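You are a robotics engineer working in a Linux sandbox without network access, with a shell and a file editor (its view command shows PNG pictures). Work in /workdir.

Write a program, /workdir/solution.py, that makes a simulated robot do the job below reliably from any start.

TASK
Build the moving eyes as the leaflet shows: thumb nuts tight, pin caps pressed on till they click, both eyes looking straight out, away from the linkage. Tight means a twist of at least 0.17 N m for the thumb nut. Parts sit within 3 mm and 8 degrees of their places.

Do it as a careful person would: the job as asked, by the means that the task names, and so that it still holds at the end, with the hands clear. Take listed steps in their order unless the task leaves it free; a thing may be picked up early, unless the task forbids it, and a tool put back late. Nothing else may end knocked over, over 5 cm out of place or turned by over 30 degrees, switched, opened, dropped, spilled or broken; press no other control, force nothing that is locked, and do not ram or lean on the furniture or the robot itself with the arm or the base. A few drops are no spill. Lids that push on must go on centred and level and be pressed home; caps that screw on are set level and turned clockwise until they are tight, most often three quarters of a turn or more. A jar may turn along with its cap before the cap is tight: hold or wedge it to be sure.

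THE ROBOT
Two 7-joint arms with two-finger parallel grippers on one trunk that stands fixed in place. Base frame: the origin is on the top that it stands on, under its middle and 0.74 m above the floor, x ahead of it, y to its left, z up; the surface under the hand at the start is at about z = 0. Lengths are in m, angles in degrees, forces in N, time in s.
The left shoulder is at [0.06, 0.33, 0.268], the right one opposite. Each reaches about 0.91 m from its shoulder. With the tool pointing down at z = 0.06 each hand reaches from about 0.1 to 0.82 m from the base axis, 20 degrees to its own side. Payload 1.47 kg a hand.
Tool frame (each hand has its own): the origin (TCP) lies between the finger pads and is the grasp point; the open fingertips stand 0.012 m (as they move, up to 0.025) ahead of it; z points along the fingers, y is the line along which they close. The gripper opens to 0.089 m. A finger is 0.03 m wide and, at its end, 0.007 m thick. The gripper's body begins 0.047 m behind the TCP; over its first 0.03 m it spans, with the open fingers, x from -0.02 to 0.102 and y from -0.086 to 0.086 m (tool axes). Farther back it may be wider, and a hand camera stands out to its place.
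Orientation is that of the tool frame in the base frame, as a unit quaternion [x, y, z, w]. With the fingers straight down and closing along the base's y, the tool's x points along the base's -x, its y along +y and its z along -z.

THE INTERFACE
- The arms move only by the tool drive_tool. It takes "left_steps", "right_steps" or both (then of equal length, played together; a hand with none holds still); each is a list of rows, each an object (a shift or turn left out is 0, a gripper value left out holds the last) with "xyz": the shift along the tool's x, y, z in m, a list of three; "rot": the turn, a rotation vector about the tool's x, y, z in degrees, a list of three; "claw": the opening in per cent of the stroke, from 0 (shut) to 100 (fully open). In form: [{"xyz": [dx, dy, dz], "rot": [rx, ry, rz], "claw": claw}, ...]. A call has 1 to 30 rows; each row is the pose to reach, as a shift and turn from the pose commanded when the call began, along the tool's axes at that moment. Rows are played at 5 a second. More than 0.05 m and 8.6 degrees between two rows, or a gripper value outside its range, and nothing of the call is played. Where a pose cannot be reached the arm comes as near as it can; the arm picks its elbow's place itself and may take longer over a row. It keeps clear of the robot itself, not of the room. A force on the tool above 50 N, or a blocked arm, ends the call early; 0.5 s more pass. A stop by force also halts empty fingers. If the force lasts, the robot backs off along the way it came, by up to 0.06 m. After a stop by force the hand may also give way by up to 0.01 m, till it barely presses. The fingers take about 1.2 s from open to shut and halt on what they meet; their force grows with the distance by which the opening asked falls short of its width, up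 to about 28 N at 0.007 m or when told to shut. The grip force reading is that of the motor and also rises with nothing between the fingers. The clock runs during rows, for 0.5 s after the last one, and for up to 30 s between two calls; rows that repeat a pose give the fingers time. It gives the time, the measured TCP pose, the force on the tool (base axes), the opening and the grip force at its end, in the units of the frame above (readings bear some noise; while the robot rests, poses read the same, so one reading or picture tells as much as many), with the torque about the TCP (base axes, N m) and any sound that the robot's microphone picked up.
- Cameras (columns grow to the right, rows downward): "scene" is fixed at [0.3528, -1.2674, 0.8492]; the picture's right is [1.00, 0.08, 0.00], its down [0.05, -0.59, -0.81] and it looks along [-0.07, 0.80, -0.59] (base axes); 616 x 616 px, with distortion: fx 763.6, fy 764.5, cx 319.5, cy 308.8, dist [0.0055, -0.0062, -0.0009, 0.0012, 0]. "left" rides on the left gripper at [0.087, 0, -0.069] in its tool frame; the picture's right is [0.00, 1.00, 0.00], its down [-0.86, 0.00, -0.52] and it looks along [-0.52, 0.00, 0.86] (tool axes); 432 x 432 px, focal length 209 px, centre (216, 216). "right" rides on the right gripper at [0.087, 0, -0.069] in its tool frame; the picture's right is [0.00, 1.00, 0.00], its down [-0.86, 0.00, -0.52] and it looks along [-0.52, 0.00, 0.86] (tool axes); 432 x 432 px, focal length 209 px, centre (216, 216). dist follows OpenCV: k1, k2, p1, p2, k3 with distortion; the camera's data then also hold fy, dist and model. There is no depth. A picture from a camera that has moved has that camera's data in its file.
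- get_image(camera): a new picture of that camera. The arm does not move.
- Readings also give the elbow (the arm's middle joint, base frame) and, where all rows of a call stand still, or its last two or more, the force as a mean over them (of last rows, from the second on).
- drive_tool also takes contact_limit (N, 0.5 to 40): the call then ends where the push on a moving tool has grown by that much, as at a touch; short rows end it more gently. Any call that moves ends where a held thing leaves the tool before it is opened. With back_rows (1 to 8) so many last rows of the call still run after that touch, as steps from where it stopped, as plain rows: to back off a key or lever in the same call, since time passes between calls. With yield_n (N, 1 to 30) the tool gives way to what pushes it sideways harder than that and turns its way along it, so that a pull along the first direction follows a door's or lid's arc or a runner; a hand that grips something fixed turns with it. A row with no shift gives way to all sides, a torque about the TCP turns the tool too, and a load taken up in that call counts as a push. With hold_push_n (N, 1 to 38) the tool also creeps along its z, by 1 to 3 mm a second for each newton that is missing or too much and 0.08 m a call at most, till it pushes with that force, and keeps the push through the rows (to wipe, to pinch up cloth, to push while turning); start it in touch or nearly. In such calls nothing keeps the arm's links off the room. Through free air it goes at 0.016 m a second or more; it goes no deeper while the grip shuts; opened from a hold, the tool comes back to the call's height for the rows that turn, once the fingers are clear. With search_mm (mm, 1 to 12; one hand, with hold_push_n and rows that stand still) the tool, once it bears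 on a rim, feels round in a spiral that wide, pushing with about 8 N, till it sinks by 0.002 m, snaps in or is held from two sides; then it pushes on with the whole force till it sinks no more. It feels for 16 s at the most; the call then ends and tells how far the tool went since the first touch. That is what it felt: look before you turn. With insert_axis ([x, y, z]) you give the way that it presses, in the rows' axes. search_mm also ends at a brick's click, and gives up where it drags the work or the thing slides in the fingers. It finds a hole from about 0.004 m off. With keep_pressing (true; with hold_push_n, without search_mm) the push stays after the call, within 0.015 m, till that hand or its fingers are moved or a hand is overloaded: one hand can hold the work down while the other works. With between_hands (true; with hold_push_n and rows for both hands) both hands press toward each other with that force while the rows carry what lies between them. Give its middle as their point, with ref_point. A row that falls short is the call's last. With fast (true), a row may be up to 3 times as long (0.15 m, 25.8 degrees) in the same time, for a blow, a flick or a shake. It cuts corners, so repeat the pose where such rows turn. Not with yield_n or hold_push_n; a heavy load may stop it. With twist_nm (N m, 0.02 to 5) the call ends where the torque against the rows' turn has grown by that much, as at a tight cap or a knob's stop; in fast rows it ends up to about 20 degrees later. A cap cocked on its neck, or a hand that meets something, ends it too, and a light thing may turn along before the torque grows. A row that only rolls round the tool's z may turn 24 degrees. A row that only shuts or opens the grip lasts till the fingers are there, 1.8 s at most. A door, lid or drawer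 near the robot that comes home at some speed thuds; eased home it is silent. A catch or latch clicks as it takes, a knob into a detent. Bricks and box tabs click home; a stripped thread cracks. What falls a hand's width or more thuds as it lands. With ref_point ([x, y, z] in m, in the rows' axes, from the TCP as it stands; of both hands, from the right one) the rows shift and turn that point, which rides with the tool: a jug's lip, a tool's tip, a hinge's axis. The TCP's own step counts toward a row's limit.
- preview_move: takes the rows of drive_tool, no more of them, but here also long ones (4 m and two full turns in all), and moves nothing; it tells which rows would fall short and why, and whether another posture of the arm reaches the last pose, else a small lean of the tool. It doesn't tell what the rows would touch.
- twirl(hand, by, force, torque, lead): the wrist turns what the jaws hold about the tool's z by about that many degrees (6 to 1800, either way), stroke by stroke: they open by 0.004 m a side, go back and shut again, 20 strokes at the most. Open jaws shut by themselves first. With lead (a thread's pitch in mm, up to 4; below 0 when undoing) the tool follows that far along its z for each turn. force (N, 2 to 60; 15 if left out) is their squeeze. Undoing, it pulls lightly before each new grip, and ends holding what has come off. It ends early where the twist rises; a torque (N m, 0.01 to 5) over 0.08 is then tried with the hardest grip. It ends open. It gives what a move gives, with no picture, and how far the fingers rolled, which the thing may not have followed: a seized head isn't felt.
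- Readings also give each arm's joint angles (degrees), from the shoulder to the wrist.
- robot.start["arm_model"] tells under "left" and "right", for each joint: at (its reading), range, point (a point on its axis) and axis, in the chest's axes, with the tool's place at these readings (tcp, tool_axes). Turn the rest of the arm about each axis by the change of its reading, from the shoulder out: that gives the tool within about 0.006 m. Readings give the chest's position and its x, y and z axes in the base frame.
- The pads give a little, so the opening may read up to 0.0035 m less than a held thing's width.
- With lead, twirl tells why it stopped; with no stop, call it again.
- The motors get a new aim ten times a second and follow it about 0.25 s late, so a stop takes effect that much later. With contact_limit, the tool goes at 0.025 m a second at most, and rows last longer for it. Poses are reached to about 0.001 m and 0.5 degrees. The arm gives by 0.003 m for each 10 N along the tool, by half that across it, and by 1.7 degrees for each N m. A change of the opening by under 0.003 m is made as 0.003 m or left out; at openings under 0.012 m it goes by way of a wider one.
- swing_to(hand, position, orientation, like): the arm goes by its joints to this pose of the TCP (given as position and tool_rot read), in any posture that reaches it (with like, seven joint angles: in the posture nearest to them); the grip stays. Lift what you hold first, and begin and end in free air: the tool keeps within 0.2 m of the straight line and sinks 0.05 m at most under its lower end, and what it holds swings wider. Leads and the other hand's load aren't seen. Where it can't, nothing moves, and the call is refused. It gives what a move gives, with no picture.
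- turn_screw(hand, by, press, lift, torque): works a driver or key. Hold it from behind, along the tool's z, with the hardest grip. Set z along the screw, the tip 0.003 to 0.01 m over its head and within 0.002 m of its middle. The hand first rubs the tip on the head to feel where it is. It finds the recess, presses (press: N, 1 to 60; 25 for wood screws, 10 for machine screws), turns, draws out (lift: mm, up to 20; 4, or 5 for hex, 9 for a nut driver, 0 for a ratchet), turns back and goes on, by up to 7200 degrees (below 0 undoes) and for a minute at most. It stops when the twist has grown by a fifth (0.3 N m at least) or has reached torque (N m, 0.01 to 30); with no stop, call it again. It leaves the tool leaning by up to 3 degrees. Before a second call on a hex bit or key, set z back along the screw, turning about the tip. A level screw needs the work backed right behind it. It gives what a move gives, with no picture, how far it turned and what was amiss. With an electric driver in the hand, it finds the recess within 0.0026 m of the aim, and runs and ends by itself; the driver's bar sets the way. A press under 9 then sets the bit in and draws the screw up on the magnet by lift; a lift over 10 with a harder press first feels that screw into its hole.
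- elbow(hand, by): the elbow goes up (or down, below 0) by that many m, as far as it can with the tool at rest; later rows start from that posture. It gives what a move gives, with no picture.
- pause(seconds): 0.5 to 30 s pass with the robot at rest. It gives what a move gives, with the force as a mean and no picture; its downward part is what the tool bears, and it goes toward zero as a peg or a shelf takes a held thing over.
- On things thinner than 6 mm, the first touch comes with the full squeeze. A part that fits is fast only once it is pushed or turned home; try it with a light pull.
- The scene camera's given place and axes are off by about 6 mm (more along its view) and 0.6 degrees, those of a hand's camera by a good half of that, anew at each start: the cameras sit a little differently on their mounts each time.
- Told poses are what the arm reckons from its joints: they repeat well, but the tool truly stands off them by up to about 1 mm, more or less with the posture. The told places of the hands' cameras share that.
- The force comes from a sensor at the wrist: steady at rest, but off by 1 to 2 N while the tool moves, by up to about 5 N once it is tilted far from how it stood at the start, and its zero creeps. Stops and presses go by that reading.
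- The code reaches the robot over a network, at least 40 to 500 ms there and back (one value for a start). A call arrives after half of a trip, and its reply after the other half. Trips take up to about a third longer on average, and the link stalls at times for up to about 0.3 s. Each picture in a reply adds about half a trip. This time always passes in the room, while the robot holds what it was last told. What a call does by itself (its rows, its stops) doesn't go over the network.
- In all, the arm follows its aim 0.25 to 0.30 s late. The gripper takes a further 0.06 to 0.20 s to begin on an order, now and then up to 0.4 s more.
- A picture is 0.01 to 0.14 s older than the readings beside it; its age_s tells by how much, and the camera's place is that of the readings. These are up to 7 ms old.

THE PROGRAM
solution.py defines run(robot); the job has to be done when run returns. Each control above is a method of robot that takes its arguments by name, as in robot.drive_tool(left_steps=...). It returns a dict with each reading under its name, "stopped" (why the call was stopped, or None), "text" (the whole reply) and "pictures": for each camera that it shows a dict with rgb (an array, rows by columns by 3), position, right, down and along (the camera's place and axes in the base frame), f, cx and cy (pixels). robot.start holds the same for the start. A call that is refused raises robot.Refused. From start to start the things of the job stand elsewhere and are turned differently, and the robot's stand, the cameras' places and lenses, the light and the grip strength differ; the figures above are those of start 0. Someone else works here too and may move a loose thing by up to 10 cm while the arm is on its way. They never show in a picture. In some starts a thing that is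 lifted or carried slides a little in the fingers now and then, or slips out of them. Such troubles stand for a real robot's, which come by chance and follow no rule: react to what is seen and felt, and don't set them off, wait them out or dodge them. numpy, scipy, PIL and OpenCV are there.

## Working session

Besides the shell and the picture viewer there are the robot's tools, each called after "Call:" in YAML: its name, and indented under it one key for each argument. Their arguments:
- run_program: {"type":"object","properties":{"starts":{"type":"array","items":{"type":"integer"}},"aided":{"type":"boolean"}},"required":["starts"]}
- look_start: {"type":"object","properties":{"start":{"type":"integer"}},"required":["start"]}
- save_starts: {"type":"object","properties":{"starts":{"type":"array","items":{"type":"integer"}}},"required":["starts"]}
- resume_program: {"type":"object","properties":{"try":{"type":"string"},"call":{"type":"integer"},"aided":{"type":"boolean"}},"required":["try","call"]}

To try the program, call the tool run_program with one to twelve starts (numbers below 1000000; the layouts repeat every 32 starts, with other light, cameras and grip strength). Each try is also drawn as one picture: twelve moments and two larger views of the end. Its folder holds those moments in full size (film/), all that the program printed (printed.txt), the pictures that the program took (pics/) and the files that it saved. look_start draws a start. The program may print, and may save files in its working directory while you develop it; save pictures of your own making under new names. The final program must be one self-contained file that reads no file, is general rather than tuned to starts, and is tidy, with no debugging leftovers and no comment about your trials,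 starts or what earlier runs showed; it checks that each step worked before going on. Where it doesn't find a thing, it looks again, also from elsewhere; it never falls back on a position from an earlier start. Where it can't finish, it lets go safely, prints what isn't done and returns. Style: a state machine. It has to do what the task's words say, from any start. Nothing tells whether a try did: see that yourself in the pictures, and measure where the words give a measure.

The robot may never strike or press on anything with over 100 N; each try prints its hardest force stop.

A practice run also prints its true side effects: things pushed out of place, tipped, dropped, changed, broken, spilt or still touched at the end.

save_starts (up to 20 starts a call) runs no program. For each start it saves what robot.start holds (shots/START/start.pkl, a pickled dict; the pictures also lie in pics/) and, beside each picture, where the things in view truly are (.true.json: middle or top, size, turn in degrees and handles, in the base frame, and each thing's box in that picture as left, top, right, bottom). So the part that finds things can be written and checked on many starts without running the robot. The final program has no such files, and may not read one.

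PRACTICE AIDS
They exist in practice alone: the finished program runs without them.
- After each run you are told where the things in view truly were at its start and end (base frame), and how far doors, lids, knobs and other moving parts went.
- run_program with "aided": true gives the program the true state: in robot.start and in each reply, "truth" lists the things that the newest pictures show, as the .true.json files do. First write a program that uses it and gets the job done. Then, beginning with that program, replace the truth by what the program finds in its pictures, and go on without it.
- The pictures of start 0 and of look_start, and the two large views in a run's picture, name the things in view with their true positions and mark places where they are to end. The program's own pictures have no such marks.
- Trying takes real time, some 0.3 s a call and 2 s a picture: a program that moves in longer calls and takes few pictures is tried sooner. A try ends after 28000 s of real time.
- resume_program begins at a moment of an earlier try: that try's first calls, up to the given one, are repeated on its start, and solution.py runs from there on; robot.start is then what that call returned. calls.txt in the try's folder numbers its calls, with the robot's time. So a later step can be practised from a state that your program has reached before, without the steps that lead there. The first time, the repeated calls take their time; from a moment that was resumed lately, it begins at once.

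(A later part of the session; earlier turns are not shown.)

```bash
cd /workdir && ls && wc -l src/* && cat build.sh mk.sh && cat src/m_job.py
```

```text
__pycache__
build.sh
d1.py
d10.py
d11.py
d12.py
d13.py
d14.py
d15.py
d16.py
d17.py
d2.py
d3.py
d4.py
d5.py
d6.py
d7.py
d8.py
d9.py
dev.py
e1.py
e2.py
e3.py
e4.py
e5.py
e6.py
e7.py
e8.py
err.py
ev.py
fake.py
ins.py
k.py
lib0.py
m1.py
m2.py
m3.py
m4.py
m5.py
mk.sh
pics
pm.py
quiet.txt
rec.py
rec_job.py
rec_plain.py
runs
shots
show.py
solution.py
src
start0
tile.py
tmp
truth.py
xlib.py
    98 src/a_base.py
    87 src/b_arm.py
   148 src/c_shapes.py
   151 src/d_models.py
   225 src/e_vision.py
    62 src/f_room.py
   106 src/g_rig.py
   200 src/h_motion.py
    91 src/i_find.py
   141 src/j_table.py
   141 src/k_bench.py
   255 src/l_plan.py
   478 src/m_job.py
  2183 total
cd /workdir; cat src/*.py > k.py
cd /workdir; cat src/*.py > k.py; cat k.py rec.py "$@" > solution.py; python3 -m py_compile solution.py


# ---------------------------------------------------------------- the job

TIGHT = 0.25            # N m
THREAD_PITCH = 1.0      # mm
MOST_PRESS = 44.0       # N
TRIES_PER_STEP = 12
LOOKS_PER_SEARCH = 14


class GiveUp(Exception):
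    """The job cannot be finished."""


State = enum.Enum("State", "ORIENT FIND_PLATE CALIBRATE SURVEY CHOOSE SEARCH APPROACH GRASP SET_DOWN CARRY AIM INSERT "
                           "RUN_DOWN RELEASE PRESS VERIFY TIGHTEN RECOVER INSPECT RETIRE END")


class Job:
    """The state machine: each state is the method of its name and returns the next state."""

    def __init__(self, robot):
        self.rig = Rig(robot)
        self.mover = Mover(self.rig)
        self.bench = self.planner = self.scout = None
        self.first_views = []
        self.uncalibrated = list(HANDS)
        self.move = None
        self.in_hand = None
        self.slack_nuts = [step.name for step in STEPS if step.kind is NUT]
        self.tries = self.looks = self.insertions = 0

    def run(self):
        state = State.ORIENT
        while state is not State.END:
            try:
                state = getattr(self, state.name.lower())()
            except Trouble as trouble:
                print(f"{self.step.name if self.step else 'end'}, {state.name.lower()}: {trouble}")
                self.tries += 1
                state = State.RECOVER if self.tries <= TRIES_PER_STEP + 3 else State.END
            except GiveUp as reason:
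                print(f"Giving up: {reason}.")
                state = State.RETIRE
        undone = [step.name for step in STEPS if self.bench is None or step.name not in self.bench.fitted]
        print("Not done: " + ", ".join(undone) + "." if undone else "The moving eyes are built.")

    # ------------------------------------------------------------ helpers

    @property
    def step(self):
        """The first step of the leaflet that is not done."""
        return next((step for step in STEPS if self.bench is None or step.name not in self.bench.fitted), None)

    @property
    def hand(self):
        return self.move.hand

    @property
    def tool(self):
        return self.rig.tool(self.hand)

    def held(self):
        """The part in the hand as a list of (shape, pose)."""
        return [] if self.in_hand is None else [(self.move.part.kind.shape, self.tool @ self.in_hand)]

    def hold(self, in_hand):
        """Notes the pose of the part in the tool's frame, or None for an empty hand."""
        self.in_hand = in_hand
        points = [] if in_hand is None else carry(in_hand, self.move.part.kind.shape.edges[::6, :3])
        self.mover.loads[self.hand] = np.reshape(points, (-1, 3))

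    def travel(self, hand, goal):
        self.mover.room, self.mover.clutter = self.bench.room, self.bench.clutter()
        self.mover.travel(hand, goal)

    def look_round(self, hand):
        """Takes a picture and learns from it what lies on the table."""
        view = self.rig.look(hand)
        if self.bench.plate is not None and hand not in self.uncalibrated and visible_share(view, self.bench.plate, self.bench.room) > 0.6:
            self.bench.follow_plate([view], self.held())
        shown = self.bench.take_in(view, self.held())
        self.scout.note(view)
        self.mover.room = self.bench.room
        return view, shown

    def explore(self, least=0.0):
        """Looks from the most telling station that a hand gets to; None if there is none."""
        while station := self.scout.next_station(least):
            try:
                self.travel(*station)
            except NoWay:
                continue
            if self.rig.width(station[0]) < 0.8 * STROKE and self.in_hand is None:
                self.rig.grip(station[0], STROKE)
            return self.look_round(station[0])[0]
        return None

    def lower(self, goal, limit):
        """Moves gently toward a pose until it is reached or the push has grown by the limit; tells whether it touched."""
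        rows = self.rig.rows(self.hand, between(self.tool, goal, 4 * MM))
        return bool(self.rig.drive(self.hand, rows[:29] + rows[-1:], contact_limit=limit)["stopped"])

    def rise(self, height):
        self.rig.line(self.hand, raised(self.tool, height))

    def check_grip(self):
        if abs(self.rig.width(self.hand) - self.move.part.kind.width * MM + MM) > 3.5 * MM:
            raise Trouble(f"the fingers are {self.rig.width(self.hand) / MM:.1f} mm apart")

    def seat(self):
        """The place of the part in the hand, in the base frame."""
        return self.bench.plate @ self.bench.seat(self.step) @ turned(z=self.move.seat_turn)

    def seated_tool(self):
        """The tool's pose with the held part in its place."""
        seat = self.seat()
        return flat(*seat[:3, 3], yaw_of(seat)) @ inverse(self.in_hand)

    # ------------------------------------------------------------ getting to know the bench

    def orient(self):
        """Finds the plane of the leaflets, and with it the wall, from small steps of both cameras."""
        points = np.zeros((0, 3))
        for roll in (0, 70, 70, 70):
            for hand in HANDS:
                start = self.rig.tool(hand)
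                if roll:
                    start = start @ turned(z=-roll * np.sign(self.rig.robot.start[hand + "_joint angles"][6]))
                    start = pose(self.first_views[3 * HANDS.index(hand)].tool[:3, 3], start[:3, :3])
                    self.rig.line(hand, start)
                back = unit((self.rig.arms[hand].shoulder - start[:3, 3]) * [1, 1, 0])
                views = [self.rig.look(hand)]
                for k in (1, 2):
                    self.rig.line(hand, pose(k * (0.022 * back + 0.015 * UP)) @ start)
                    views.append(self.rig.look(hand))
                points = np.vstack([points, corner_points(views)])
                self.first_views += views
            floor, count = leaning_plane(points, np.arange(-200, 20, 0.5), 5 * MM)
            if count >= 25:
                break
        else:
            raise GiveUp("the leaflet is not to be seen")
        self.first_views = self.first_views[2::3]
        self.lay_out(floor, None)
        return State.FIND_PLATE

    def lay_out(self, floor, plate):
        """Starts the picture of the bench afresh from the first views."""
        tints = {hand: table_tint([view for view in self.first_views if view.hand == hand], floor) for hand in HANDS}
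        self.bench = Bench(floor, tints, [np.zeros(3)] + [arm.shoulder for arm in self.rig.arms.values()])
        self.bench.plate, self.mover.room = plate, self.bench.room
        self.planner, self.scout = Planner(self.mover, self.bench), Scout(self.mover, self.bench)

    def find_plate(self):
        """Looks for the plate, in the first pictures and then from elsewhere."""
        views = self.first_views if self.bench.plate is None else []
        looks = itertools.chain(views, (self.explore() for _ in range(LOOKS_PER_SEARCH)))
        found = (find_plate(view, self.bench.room, self.bench.fitted.values()) for view in looks if view)
        self.bench.plate = next((T for T in found if T is not None), None)
        if self.bench.plate is None:
            raise GiveUp("the plate is not to be seen")
        for view in views:
            self.bench.take_in(view)
        return State.CALIBRATE

    def calibrate(self):
        """Learns how a hand's camera sits on its mount by looking at the plate from several sides."""
        if not self.uncalibrated:
            for view in self.first_views:
                view.mount = self.rig.mounts[view.hand]
            self.lay_out(foot_line(self.first_views, self.bench.tints, self.bench.floor), self.bench.plate)
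            for view in self.first_views:
                self.bench.take_in(view)
                self.scout.note(view)
            return State.SURVEY
        hand, centre = self.uncalibrated[0], self.bench.plate[:3, 3]
        arm, views = self.rig.arms[hand], []
        radius, bearing = arm.polar(centre)
        middle = flat(*arm.shoulder[:2], 0, bearing) @ flat(np.clip(radius, 0.3, 0.62))
        rolls = np.array([45, 135, 225, 315])[::1 if self.rig.joints(hand)[6] > 0 else -1]
        for roll, height in zip(rolls, (0.24, 0.14, 0.21, 0.13)):
            for shift, turn, lift in itertools.product((0.03, 0.09), (0, 25, -25), (0, 0.06)):
                T = middle @ flat(yaw=roll + turn) @ downward(shift, 0, height + lift)
                if self.planner.comfort(hand, T, STROKE, self.bench.clutter(), 0.03) > 0.3:
                    with contextlib.suppress(NoWay):
                        self.travel(hand, T)
                        views.append(self.look_round(hand)[0])
                        break
        views = [view for view in views if visible_share(view, self.bench.plate, self.bench.room) > 0.5]
        if len(views) >= 2:
            mount, plate, support = calibrate(views, self.bench.plate, self.bench.room)
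            if support < 0.5:
                self.tries += 1
                if self.tries > TRIES_PER_STEP:
                    raise GiveUp("the plate does not look as it should")
                return State.FIND_PLATE
            self.rig.mounts[hand], self.bench.plate = mount, plate
            self.first_views += views
        self.uncalibrated.remove(hand)
        return State.CALIBRATE

    def survey(self):
        """Looks over the table until little of it is unseen."""
        return State.SURVEY if self.explore(least=5.0) else State.CHOOSE

    # ------------------------------------------------------------ fetching a part

    def choose(self):
        """Picks a part, a hand and a grasp for the next step."""
        if self.step is None:
            return State.INSPECT
        if self.tries > TRIES_PER_STEP:
            raise GiveUp(f"the {self.step.name} did not go in")
        if self.slack_nuts and all(name in self.bench.fitted for name in self.slack_nuts) and self.step.kind is not NUT:
            return State.TIGHTEN
        self.move = self.planner.choose(self.step)
        return State.APPROACH if self.move else State.SEARCH

    def search(self):
        """Looks again from elsewhere for a part that is missing or seems out of reach."""
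        self.looks += 1
        for part in self.bench.loose:
            if part.kind is self.step.kind:
                self.scout.doubt(part.pose[:3, 3], 0.08)
        if self.looks > LOOKS_PER_SEARCH or not self.explore():
            raise GiveUp(f"no {self.step.kind.name} was found within reach")
        return State.CHOOSE

    def approach(self):
        """Goes over the part and makes sure that it still lies there."""
        move, part, kind = self.move, self.move.part, self.move.part.kind
        self.travel(self.hand, raised(move.pick, APPROACH_HEIGHT))
        self.rig.grip(self.hand, move.opening)
        view, shown = self.look_round(self.hand)
        seen = [seen for seen in shown if seen.kind is kind and apart(seen.pose, part.pose)[0] < 0.02]
        if not seen:
            T, support = fit([view], kind.shape, part.pose, ON_TABLE, self.bench.assembly())
            if part not in self.bench.loose or support < 0.55:
                self.bench.loose = [known for known in self.bench.loose if known is not part]
                self.scout.doubt(part.pose[:3, 3], 0.12)
                raise Trouble(f"the {kind.name} is not where it was")
            seen = [self.bench.note(Part(kind, T, support, 0.2))]
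        turn = min(kind.like, key=lambda turn: apart(seen[0].pose @ turned(z=turn), part.pose)[1])
        seen[0].pose = seen[0].pose @ turned(z=turn)
        if kind.like is ANY_TURN:
            seen[0].pose = pose(seen[0].pose[:3, 3], part.pose[:3, :3])
        distance, angle = apart(seen[0].pose, part.pose)
        move.part = seen[0]
        if distance > 0.012 or angle > 12 or self.planner.at_table(move) < min(0.3, 0.5 * move.score):
            self.tries += 0.5
            return State.CHOOSE
        return State.GRASP

    def grasp(self):
        """Goes down around the part, shuts the fingers and lifts it."""
        move, part, kind = self.move, self.move.part, self.move.part.kind
        goal = move.pick
        self.rig.line(self.hand, raised(goal, kind.height + 0.012))
        if self.lower(goal, 6) and self.tool[2, 3] > goal[2, 3] + 2 * MM:
            raise Trouble("the fingers met something on the way down")
        sigma = spread(2, 2, 0.01, 0.01, 0.01, 0.01 if kind.like is ANY_TURN else 3)
        T, support = fit([self.rig.look(self.hand)], kind.shape, part.pose, sigma, self.bench.assembly())
        if support < 0.3 or apart(T, part.pose)[0] > 4 * MM:
            raise Trouble(f"the {kind.name} is not between the fingers")
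        self.rig.grip(self.hand, kind.width * MM - SQUEEZE)
        self.check_grip()
        in_hand = inverse(self.tool) @ T @ flat(move.hold * MM) @ turned(z=move.skew) @ flat(-move.hold * MM)
        if not kind.round:
            in_hand[:3, :3] = inverse(move.grasp)[:3, :3]
        in_hand[1, 3] = 0.0
        self.bench.loose.remove(part)
        self.hold(in_hand)
        self.insertions = 0
        self.rise(0.03)
        return State.CARRY if move.spot is None else State.SET_DOWN

    def set_down(self):
        """Leaves the part on a free spot of the table."""
        kind, goal = self.move.part.kind, self.move.spot @ inverse(self.in_hand)
        self.travel(self.hand, raised(goal, 0.04))
        self.lower(raised(goal, -2 * MM), 4)
        self.bench.note(Part(kind, self.move.spot, 0.6, 0.3))
        self.rig.grip(self.hand, kind.width * MM + PICK_OPENING)
        self.hold(None)
        self.rise(APPROACH_HEIGHT)
        self.look_round(self.hand)
        self.tries += 1
        return State.CHOOSE

    # ------------------------------------------------------------ fitting it

    def measure(self):
        """Takes a picture and measures the held part, the plate and the parts that bear the place."""
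        self.check_grip()
        view, kind = self.rig.look(self.hand), self.move.part.kind
        sigma = spread(1.5, 1.5, 0.5, 0.3, 0.3, 0.01 if kind.like is ANY_TURN else 2)
        T, support = fit([view], kind.shape, self.tool @ self.in_hand, sigma)
        if support > 0.3:
            self.hold(inverse(self.tool) @ T)
        if not self.bench.follow_plate([view], self.held()):
            raise Trouble("the plate is not where it was")
        for name in {name for name, _, _ in self.step.points} - {"plate"}:
            self.bench.follow_part(name, [view], self.held())

    def carry(self):
        """Takes the part over the plate, a little aside so that the camera sees its place."""
        goal = self.seated_tool()
        lift = max(self.bench.top() + 0.016 - self.seat()[2, 3], (self.step.kind.entry + 16) * MM)
        beside = [raised(goal, lift) @ flat(y=side * 0.026) for side in (1, -1, 0)]
        comforts = [self.planner.comfort(self.hand, T, self.rig.width(self.hand), [], 1.0e-3) for T in beside]
        self.travel(self.hand, beside[int(np.argmax(np.minimum(comforts, [0.5, 0.5, 0.1])))])
        self.measure()
        return State.CARRY if apart(self.seated_tool(), goal)[0] > 0.015 else State.AIM

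    def aim(self):
        """Brings the part just over its pins and lines it up with them."""
        hover = raised(self.seated_tool(), (self.step.kind.entry + 4) * MM)
        self.rig.follow(self.hand, thinned([self.tool, raised(hover, self.tool[2, 3] - hover[2, 3]), hover], 0.02))
        self.measure()
        self.rig.line(self.hand, raised(self.seated_tool(), (self.step.kind.entry + 2) * MM))
        return State.INSERT

    def insert(self):
        """Lowers the part; where it bears on a rim, feels for the hole."""
        kind = self.step.kind
        goal = raised(self.seated_tool(), kind.proud * MM)
        self.lower(raised(goal, -3 * MM), 5)
        if self.tool[2, 3] - goal[2, 3] > 2 * MM or kind is NUT:
            self.rig.drive(self.hand, [{}] * 5, hold_push_n=8 if kind is NUT else 12, search_mm=3)
        if self.tool[2, 3] - goal[2, 3] < (1.7 if kind is NUT else 2.5) * MM:
            return State.RUN_DOWN if kind is NUT else State.RELEASE
        self.insertions += 1
        self.rig.line(self.hand, raised(goal, (kind.entry + 12) * MM))
        if self.insertions >= 3:
            raise Trouble(f"the {kind.name} does not go down")
        return State.CARRY

    def stroke(self, degrees):
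        """Turns the nut between the fingers by one stroke and rolls the open hand back; tells whether it is tight."""
        start = self.tool
        stopped = self.rig.call("twirl", hand=self.hand, by=degrees, lead=THREAD_PITCH, torque=TIGHT)["stopped"] or ""
        if stopped and "torque asked" not in stopped:
            raise Trouble(f"the nut does not turn as it should: {stopped}")
        back = wrap(yaw_of(self.tool) - yaw_of(start) + 90) - 90
        count = max(1, math.ceil(abs(back) / 22))
        self.rig.drive(self.hand, [{"rot": [0, 0, back * k / count]} for k in range(1, count + 1)])
        return bool(stopped)

    def run_down(self):
        """Turns the nut down until it nearly touches the strap, which would tip under a single tight nut."""
        self.hold(None)
        length, gap = self.planner.stroke(self.hand, self.tool)[1], NUT.proud
        for _ in range(40):
            degrees = min(length, 360 * (gap - 0.3) / THREAD_PITCH)
            if self.stroke(degrees):
                return State.RELEASE
            view, gap = self.rig.look(self.hand), gap - THREAD_PITCH * degrees / 360
            self.bench.follow_plate([view])
            T, support = fit([view], NUT.shape, raised(self.seat(), gap * MM), spread(0.2, 0.2, 3, 0.3, 0.3, 0.01))
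            if support < 0.3:
                raise Trouble("the nut is not on its stud")
            gap = (T[2, 3] - self.seat()[2, 3]) / MM
            if gap < 0.7:
                return State.RELEASE
        raise Trouble("the nut does not go down its stud")

    def release(self):
        """Opens the fingers and lifts them off the part."""
        kind = self.step.kind
        self.rig.grip(self.hand, kind.width * MM + RELEASE_OPENING)
        self.hold(None)
        self.rise(0.016 if kind is CAP else 0.05)
        return State.PRESS if kind is CAP else State.VERIFY

    def press(self):
        """Presses the cap with the shut fingertips, keeping them over the pin, until it clicks."""
        seat = self.seat()
        goal = flat(*seat[:2, 3], seat[2, 3] + CAP.height + finger_reach(0), yaw_of(self.tool) + 180) @ DOWN @ turned(y=self.move.lean)
        self.rig.line(self.hand, raised(goal, 0.012))
        self.rig.grip(self.hand, 0.0)
        idle = self.rig.force(self.hand)
        self.lower(raised(goal, -2 * MM), 4)
        anchor, pushed, clicked = self.tool[:3, 3], np.zeros(3), "heard" in self.rig.state
        while not clicked and (self.rig.force(self.hand) - idle)[2] < MOST_PRESS - 5 and pushed[2] > -0.026:
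            step = (anchor - self.tool[:3, 3]) * [1, 1, 0] - 1.5 * MM * UP
            pushed += step
            reply = self.rig.drive(self.hand, [{"xyz": (step @ self.tool[:3, :3]).tolist()}])
            clicked = "snap" in str(reply.get("heard"))
            if reply["stopped"]:
                break
        depth = self.tool[2, 3] - goal[2, 3]
        self.rig.drive(self.hand, [{"xyz": (k * -pushed / 3 @ self.tool[:3, :3]).tolist()} for k in (1, 2, 3)])
        self.rise(0.04)
        if not clicked and depth > 1.5 * MM:
            raise Trouble("the cap did not click")
        return State.VERIFY

    def verify(self):
        """Looks whether the part sits in its place."""
        step, view = self.step, self.rig.look(self.hand)
        if not self.bench.follow_plate([view]):
            raise Trouble("the plate is not where it was")
        seat = self.seat()
        sigma = spread(1.5, 1.5, 0.3, 0.3, 0.3, 0.01 if step.kind.like is ANY_TURN else 4)
        T, support = fit([view], step.kind.shape, seat, sigma, self.bench.assembly())
        distance, angle = apart(T, seat)
        if support < 0.3 or distance > 2.8 * MM or angle > 7:
            raise Trouble(f"the {step.kind.name} is not seen in its place")
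        T = inverse(self.bench.plate) @ T
        self.bench.fitted[step.name] = Part(step.kind, flat(*T[:2, 3], step.z * MM, yaw_of(T)))
        self.tries = self.looks = 0
        print(f"The {step.name} is in its place.")
        return State.CHOOSE

    def tighten(self):
        """Takes hold of a nut that has been run down and turns it until it is tight."""
        name = self.slack_nuts[-1]
        part = Part(NUT, self.bench.plate @ self.bench.fitted[name].pose)
        moves = [Move(0.0, part, hand, 0, turn, 0) for hand in HANDS for turn in range(0, 360, 30)]
        self.move = max(moves, key=lambda move: self.planner.stroke(move.hand, move.pick)[0] - 0.2 * apart(
            self.rig.tool(move.hand), move.pick)[0] - apart(self.rig.tool(move.hand), move.pick)[1] / 2000)
        self.travel(self.hand, raised(self.move.pick, 0.035))
        self.rig.grip(self.hand, self.move.opening)
        if not self.bench.follow_plate([self.rig.look(self.hand)]):
            raise Trouble("the plate is not where it was")
        step = next(step for step in STEPS if step.name == name)
        goal = pose((self.bench.plate @ self.bench.seat(step))[:3, 3], part.pose[:3, :3]) @ self.move.grasp
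        if apart(goal, self.move.pick)[0] > 0.01:
            return State.TIGHTEN
        self.rig.line(self.hand, raised(goal, 0.02))
        if self.lower(raised(goal, 0.5 * MM), 6):
            raise Trouble("the fingers met something on the way down")
        length = self.planner.stroke(self.hand, self.tool)[1]
        if not any(self.stroke(length) for _ in range(1800 // length)):
            raise Trouble(f"the {name} does not get tight")
        self.rise(0.035)
        self.slack_nuts.remove(name)
        print(f"The {name} is tight.")
        return State.CHOOSE

    # ------------------------------------------------------------ troubles and the end

    def recover(self):
        """Gets the hand clear after a trouble and takes stock."""
        if self.bench is None:
            raise GiveUp("the arms do not move")
        if self.move is None:
            return State.CALIBRATE if self.bench.plate is not None else State.FIND_PLATE
        kind = self.move.part.kind
        if self.in_hand is not None and self.rig.width(self.hand) > kind.width * MM - 4.5 * MM:
            self.rise(max(0.0, self.bench.top() + 0.016 - (self.tool @ self.in_hand)[2, 3]))
            moves = [self.planner.set_down(dataclasses.replace(self.move, score=1.0), spot, yaw)
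                     for spot in self.planner.free_spots([self.hand], self.tool[:3, 3])[:3] for yaw in range(0, 360, 45)]
            self.move = max(moves, key=lambda move: move.score)
            return State.SET_DOWN
        if self.in_hand is not None:
            self.scout.doubt(self.tool[:3, 3], 0.12)
        self.hold(None)
        self.rise(max(0.0, 0.13 - self.tool[2, 3]))
        self.look_round(self.hand)
        return State.CHOOSE

    def inspect(self):
        return State.RETIRE

    def retire(self):
        """Lifts the hands clear of the work."""
        for hand in HANDS:
            T = self.rig.tool(hand)
            with contextlib.suppress(Trouble):
                self.travel(hand, self.mover.via(hand, T, 0.25, True))
        return State.END


def run(robot):
    Job(robot).run()
```

```bash
cd /workdir && cat src/l_plan.py
```

```text
# ---------------------------------------------------------------- choosing grasps and viewpoints

PICK_OPENING, RELEASE_OPENING, SQUEEZE = 12 * MM, 8 * MM, 8 * MM
APPROACH_HEIGHT = 0.075
MOST_LEAN_AT_SEAT = 22
LEANS = ((0,), (12, -12, 22, -22), (33, -33, 45, -45))
SKEWS = (0, 20, -20)


def grasp_pose(kind, hold, turn, lean):
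    """The tool's pose in a part's frame. At turn 0 the camera is on its -x side; leaning pads take it near their low corner."""
    from_corner = 14 - 0.3 * abs(lean)
    tips = max(kind.tips * (abs(lean) <= MOST_LEAN_AT_SEAT), 1.8 + from_corner * abs(math.sin(math.radians(lean))))
    aside = (16 - from_corner) * np.sign(lean)
    return downward(hold * MM, 0, tips * MM, turn) @ turned(y=lean) @ flat(aside * MM, 0, -finger_reach(kind.width * MM))


def finger_gap(T, width, things):
    """The least gap between a hand and some (shape, pose)s, also where a pin points at a finger's face."""
    fingers = finger_shape(round(width / MM))
    pins = [fingers.distance(carry(inverse(T) @ place, shape.corners)).min()
            for shape, place in things if isinstance(shape, Shape)]
    return min([hand_gap(T, width, things)] + pins)


@dataclasses.dataclass(eq=False)
class Move:
    """How a part is taken, and how it is turned at its place or on which free spot it is set down."""
    score: float
    part: Part
    hand: str
    hold: float
    turn: float
    lean: float
    skew: float = 0.0       # the fingers come down askew by so much and turn the part as they shut
    seat_turn: float = 0.0
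    spot: np.ndarray = None

    @property
    def grasp(self):
        return grasp_pose(self.part.kind, self.hold, self.turn, self.lean)

    @property
    def pick(self):
        """The tool's pose in the base frame as the fingers begin to shut."""
        return self.part.pose @ grasp_pose(self.part.kind, self.hold, self.turn + self.skew, self.lean)

    @property
    def opening(self):
        return (self.part.kind.width + 0.7 * abs(self.skew)) * MM + PICK_OPENING


class Planner:
    """Chooses the hand, the grasp and, where one grasp cannot do both ends, a spot to change it."""

    def __init__(self, mover, bench):
        self.mover, self.bench = mover, bench

    def comfort(self, hand, T, width, things, wanted):
        """How well a hand fits in at a pose that it comes down to: from 1 down to 0, and 0 where it does not."""
        above = raised(T, APPROACH_HEIGHT)
        checks = (lambda: (hand_gap(T, width, self.bench.room) - MM) / 0.02, lambda: self.mover.ease(hand, T),
                  lambda: (finger_gap(T, width, things) - 0.5 * MM) / wanted, lambda: self.mover.ease(hand, above),
                  lambda: (min(hand_gap(U, width, self.bench.room) for U in between(T, above, 0.04)) - MM) / 0.02)
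        least = 1.0
        for check in checks:
            least = min(least, check())
            if least <= 0:
                return 0.0
        return least

    def at_table(self, move):
        """The comfort of taking a part where it lies."""
        return self.comfort(move.hand, move.pick, move.opening, self.bench.around(but=move.part) + self.bench.assembly(), 0.01)

    def at_seat(self, move, seat):
        """The comfort of fitting a part; a nut needs room for the strokes of the wrist as well."""
        kind = move.part.kind
        T = raised(seat, (min(kind.proud, 2) + 3.5) * MM) @ turned(z=move.seat_turn) @ move.grasp
        if abs(move.lean) > MOST_LEAN_AT_SEAT * (kind is not NUT) or move.hold not in kind.holds:
            return 0.0
        if kind is EYE and abs(wrap(move.turn - 180)) > 60:
            return 0.0
        if kind is NUT:
            return self.stroke(move.hand, T)[0]
        return self.comfort(move.hand, T, kind.width * MM + RELEASE_OPENING, self.bench.around(but=move.part) + self.bench.assembly(), 0.003)

    def stroke(self, hand, T):
        """The comfort and the length in degrees of the best stroke that the wrist can make round a nut from a pose."""
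        options, least = [(0.0, 60)], 1.0
        for roll in range(0, 151, 30):
            least = min(least, self.comfort(hand, T @ turned(z=roll), NUT.width * MM + PICK_OPENING, self.bench.around(), 0.003))
            if least <= 0:
                break
            if roll >= 60:
                options.append((least * roll / 150, roll))
        return max(options)

    def grasps(self, part, leans, awkward=False):
        """The moves by which a part can be taken, the best first; if awkward, also askew or by its ends."""
        kind, moves = part.kind, []
        turns, holds, skews = range(0, 360, 15 if kind.round else 180), kind.holds, SKEWS[:1]
        if awkward and not kind.round:
            end = round(kind.shape.corners[:, 0].max() / MM) - 15
            holds, skews = (*holds, end, -end), SKEWS
        for hand, *style in itertools.product(HANDS, holds, turns, leans, skews):
            move = Move(0.0, part, hand, *style)
            move.score = self.at_table(move) * (1 - abs(move.lean) / 60) * (1 - abs(move.skew) / 40)
            if move.score > 0.02:
                moves.append(move)
        return sorted(moves, key=lambda move: -move.score)

    def direct(self, grasps, seat, known):
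        """The best of these grasps that also fits the part, or None; known keeps the comforts at the seat."""
        best = None
        for grasp, seat_turn in ((grasp, turn) for grasp in grasps for turn in grasp.part.kind.like):
            if best and grasp.score < best.score:
                break
            move = dataclasses.replace(grasp, seat_turn=seat_turn)
            key = move.hand, move.lean, move.hold * (-1 if seat_turn == 180 else 1), (move.turn + seat_turn) % 360
            if key not in known:
                known[key] = self.at_seat(move, seat)
            move.score = min(move.score, known[key]) * (1 - self.awkwardness(move, seat))
            if known[key] > 0.03 and (best is None or move.score > best.score):
                best = move
        return best

    def awkwardness(self, move, seat):
        """A small cost for a wrist that is far turned, and for an iris that looks away from the camera."""
        shoulder = self.mover.rig.arms[move.hand]
        rolls = [wrap(yaw_of(T @ move.grasp) - shoulder.polar(T[:3, 3])[1])
                 for T in (move.part.pose, seat @ turned(z=move.seat_turn))]
        rolls = [wrap(roll - 180) for roll in rolls]
        cost = (abs(rolls[0]) + abs(rolls[1]) + abs(rolls[0] - rolls[1])) / 4000
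        return cost + (abs(wrap(move.turn - 180)) / 300 if move.part.kind is EYE else 0.0)

    def free_spots(self, hands, near):
        """Bare spots with room around them that these hands reach well, the best first."""
        bench, cells = self.bench, self.bench.relief.cells[::2, ::2]
        bare = ndimage.distance_transform_edt(bench.relief.bare)[::2, ::2] * Relief.STEP
        cells, bare = cells[bare > 0.03], bare[bare > 0.03]
        room = np.min([shape.distance(carry(inverse(T), cells + UP * 5 * MM)) for shape, T in bench.clutter() + bench.room], axis=0)
        reach = np.min([0.24 - abs(np.linalg.norm(cells[:, :2] - self.mover.rig.arms[hand].shoulder[:2], axis=1) - 0.47)
                        for hand in hands], axis=0)
        scores = np.minimum(np.minimum(room, bare + 0.02), np.minimum(reach + 0.02, 0.085)) - 0.05 * np.linalg.norm(cells - near, axis=1)
        spots = []
        for cell in cells[np.argsort(-np.where((room > 0.035) & (reach > 0), scores, -1))][:((room > 0.035) & (reach > 0)).sum()]:
            if len(spots) < 6 and all(np.linalg.norm(cell - spot) > 0.07 for spot in spots):
                spots.append(cell)
        return spots

    def set_down(self, move, spot, yaw):
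        """The move that leaves the part on a spot, scored by how well it goes there."""
        place = flat(*spot[:2], 0, yaw)
        things = self.bench.clutter() + self.bench.room
        outline = carry(place, move.part.kind.shape.corners) + UP * 5 * MM
        gap = min(shape.distance(carry(inverse(T), outline)).min() for shape, T in things if T is not move.part.pose)
        comfort = self.comfort(move.hand, place @ move.grasp, move.opening, self.bench.around(but=move.part) + self.bench.assembly(), 0.01)
        return dataclasses.replace(move, spot=place, score=min(move.score, comfort, gap / 0.025))

    def relay(self, grasps, seat, known, leans):
        """The best move that sets a part down where a second grasp can fit it, or None."""
        firsts = [move for hand in HANDS for move in [move for move in grasps if move.hand == hand][:1]]
        best = None
        for first, hands in ((first, {first.hand, hand}) for first in firsts for hand in HANDS):
            for spot in self.free_spots(hands, first.part.pose[:3, 3])[:3]:
                for move in sorted((self.set_down(first, spot, yaw) for yaw in range(0, 360, 30)), key=lambda move: -move.score):
                    if move.score < (1.15 * best.score if best else 0.02):
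                        break
                    there = dataclasses.replace(first.part, pose=move.spot)
                    onward = self.direct(self.grasps(there, leans), seat, known)
                    if onward and (best is None or min(move.score, onward.score) > best.score):
                        best = dataclasses.replace(move, score=min(move.score, onward.score))
                    if first.part.kind.like is ANY_TURN:
                        break
                if best and best.score > 0.7 * first.score:
                    return best
        return best

    def choose(self, step):
        """The best move toward a step, or None. Plain grasps are weighed first, and awkward ones only at need."""
        seat, known = self.bench.plate @ self.bench.seat(step), {}
        parts = sorted((part for part in self.bench.loose if part.kind is step.kind), key=lambda part: -part.trust)
        grasps, moves = {part: [] for part in parts}, []
        for leans in LEANS[:2]:
            for part in parts:
                grasps[part] = sorted(grasps[part] + self.grasps(part, leans), key=lambda move: -move.score)
                moves += filter(None, [self.direct(grasps[part], seat, known)])
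                if any(move.score > 0.45 and move.part.merit > 0.5 for move in moves):
                    return max(moves, key=lambda move: move.score + move.part.trust)
        for part in parts:
            if not grasps[part] or grasps[part][0].score < 0.4:
                grasps[part] = self.grasps(part, sum(LEANS, ()), awkward=True)
                moves += filter(None, [self.direct(grasps[part], seat, known)])
            relay = self.relay(grasps[part], seat, known, LEANS[0]) or self.relay(grasps[part], seat, known, LEANS[1])
            if relay:
                moves.append(dataclasses.replace(relay, score=0.6 * relay.score))
        return max(moves, key=lambda move: move.score, default=None)


class Scout:
    """Chooses where a camera should look next: at what was seen least, and where a part went missing."""

    def __init__(self, mover, bench):
        self.mover, self.bench = mover, bench
        cells = table_grid(0.03, -0.02, 0.86, -0.72, 0.72).reshape(-1, 3)
        behind = carry(inverse(bench.floor), cells)[:, 1]
        reach = np.min([np.linalg.norm(cells[:, :2] - arm.shoulder[:2], axis=1) for arm in mover.rig.arms.values()], axis=0)
        self.cells = cells[(behind < 0.09) & (behind > -0.55) & (reach > 0.09) & (reach < 0.78)]
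        self.wanted = np.ones(len(self.cells))
        self.stations = [station for hand in HANDS for station in self.stations_of(hand)]

    def in_sight(self, camera, spheres):
        """Which cells lie well within the picture from a camera pose, near and not behind the spheres."""
        x, y, z = carry(inverse(camera), self.cells).T
        across, down = abs(x) / np.maximum(z, 1e-3), y / np.maximum(z, 1e-3)
        rays = self.cells - camera[:3, 3]
        distances, offsets = np.linalg.norm(rays, axis=1), spheres[0] - camera[:3, 3]
        along = rays / distances[:, None] @ offsets.T
        behind = ((offsets ** 2).sum(1) - along ** 2 < (spheres[1] + 0.01) ** 2) & (along > 0) & (along < distances[:, None])
        framed = (across < 0.92) & (down > -0.92) & ((down < 0.15) | ((down < 0.55) & (across < 0.3)))
        return framed & (distances < 0.5) & ~behind.any(1)

    def stations_of(self, hand):
        """Yields (hand, pose, cells in sight) for high poses all over an arm's reach."""
        arm = self.mover.rig.arms[hand]
        for radius, bearing, roll in itertools.product((0.3, 0.43, 0.56), range(-90, 91, 20), (45, 110, 180, 250, 315)):
            T = flat(*arm.shoulder[:2], 0, bearing) @ downward(radius, 0, 0.29, roll)
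            if hand_gap(T, STROKE, self.bench.room) > 0.025 and self.mover.ease(hand, T) > 0.4:
                spheres = joined(self.mover.column(other(hand)), arm.spheres(arm.solve(T))[0])
                yield hand, T, self.in_sight(T @ NOMINAL_MOUNT, spheres)

    def note(self, view):
        seen = self.in_sight(view.camera, view.robot)
        seen[seen] = view.unhidden(self.cells[seen], self.bench.room + self.bench.assembly())
        self.wanted[seen] *= 0.01

    def doubt(self, point, radius):
        """Asks for new looks around a point."""
        self.wanted = np.maximum(self.wanted, 3 * np.exp(-(np.linalg.norm(self.cells[:, :2] - point[:2], axis=1) / radius) ** 2))

    def next_station(self, least=0.0):
        """Takes the most telling station off the list; None if none would show so many wanted cells."""
        weights = self.wanted * ~np.any([shape.distance(carry(inverse(T), self.cells + UP * MM)) < 0
                                         for shape, T in self.bench.room + self.bench.assembly()[:1]], axis=0)
        if self.bench.plate is not None:
            weights = weights * np.clip((0.75 - np.linalg.norm(self.cells - self.bench.plate[:3, 3], axis=1)) / 0.25, 0.02, 1)
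        gains = [weights[seen].sum() for _, _, seen in self.stations]
        if not gains or max(gains) <= least:
            return None
        hand, T, seen = self.stations.pop(int(np.argmax(gains)))
        self.wanted[seen] *= 0.6
        return hand, T
```

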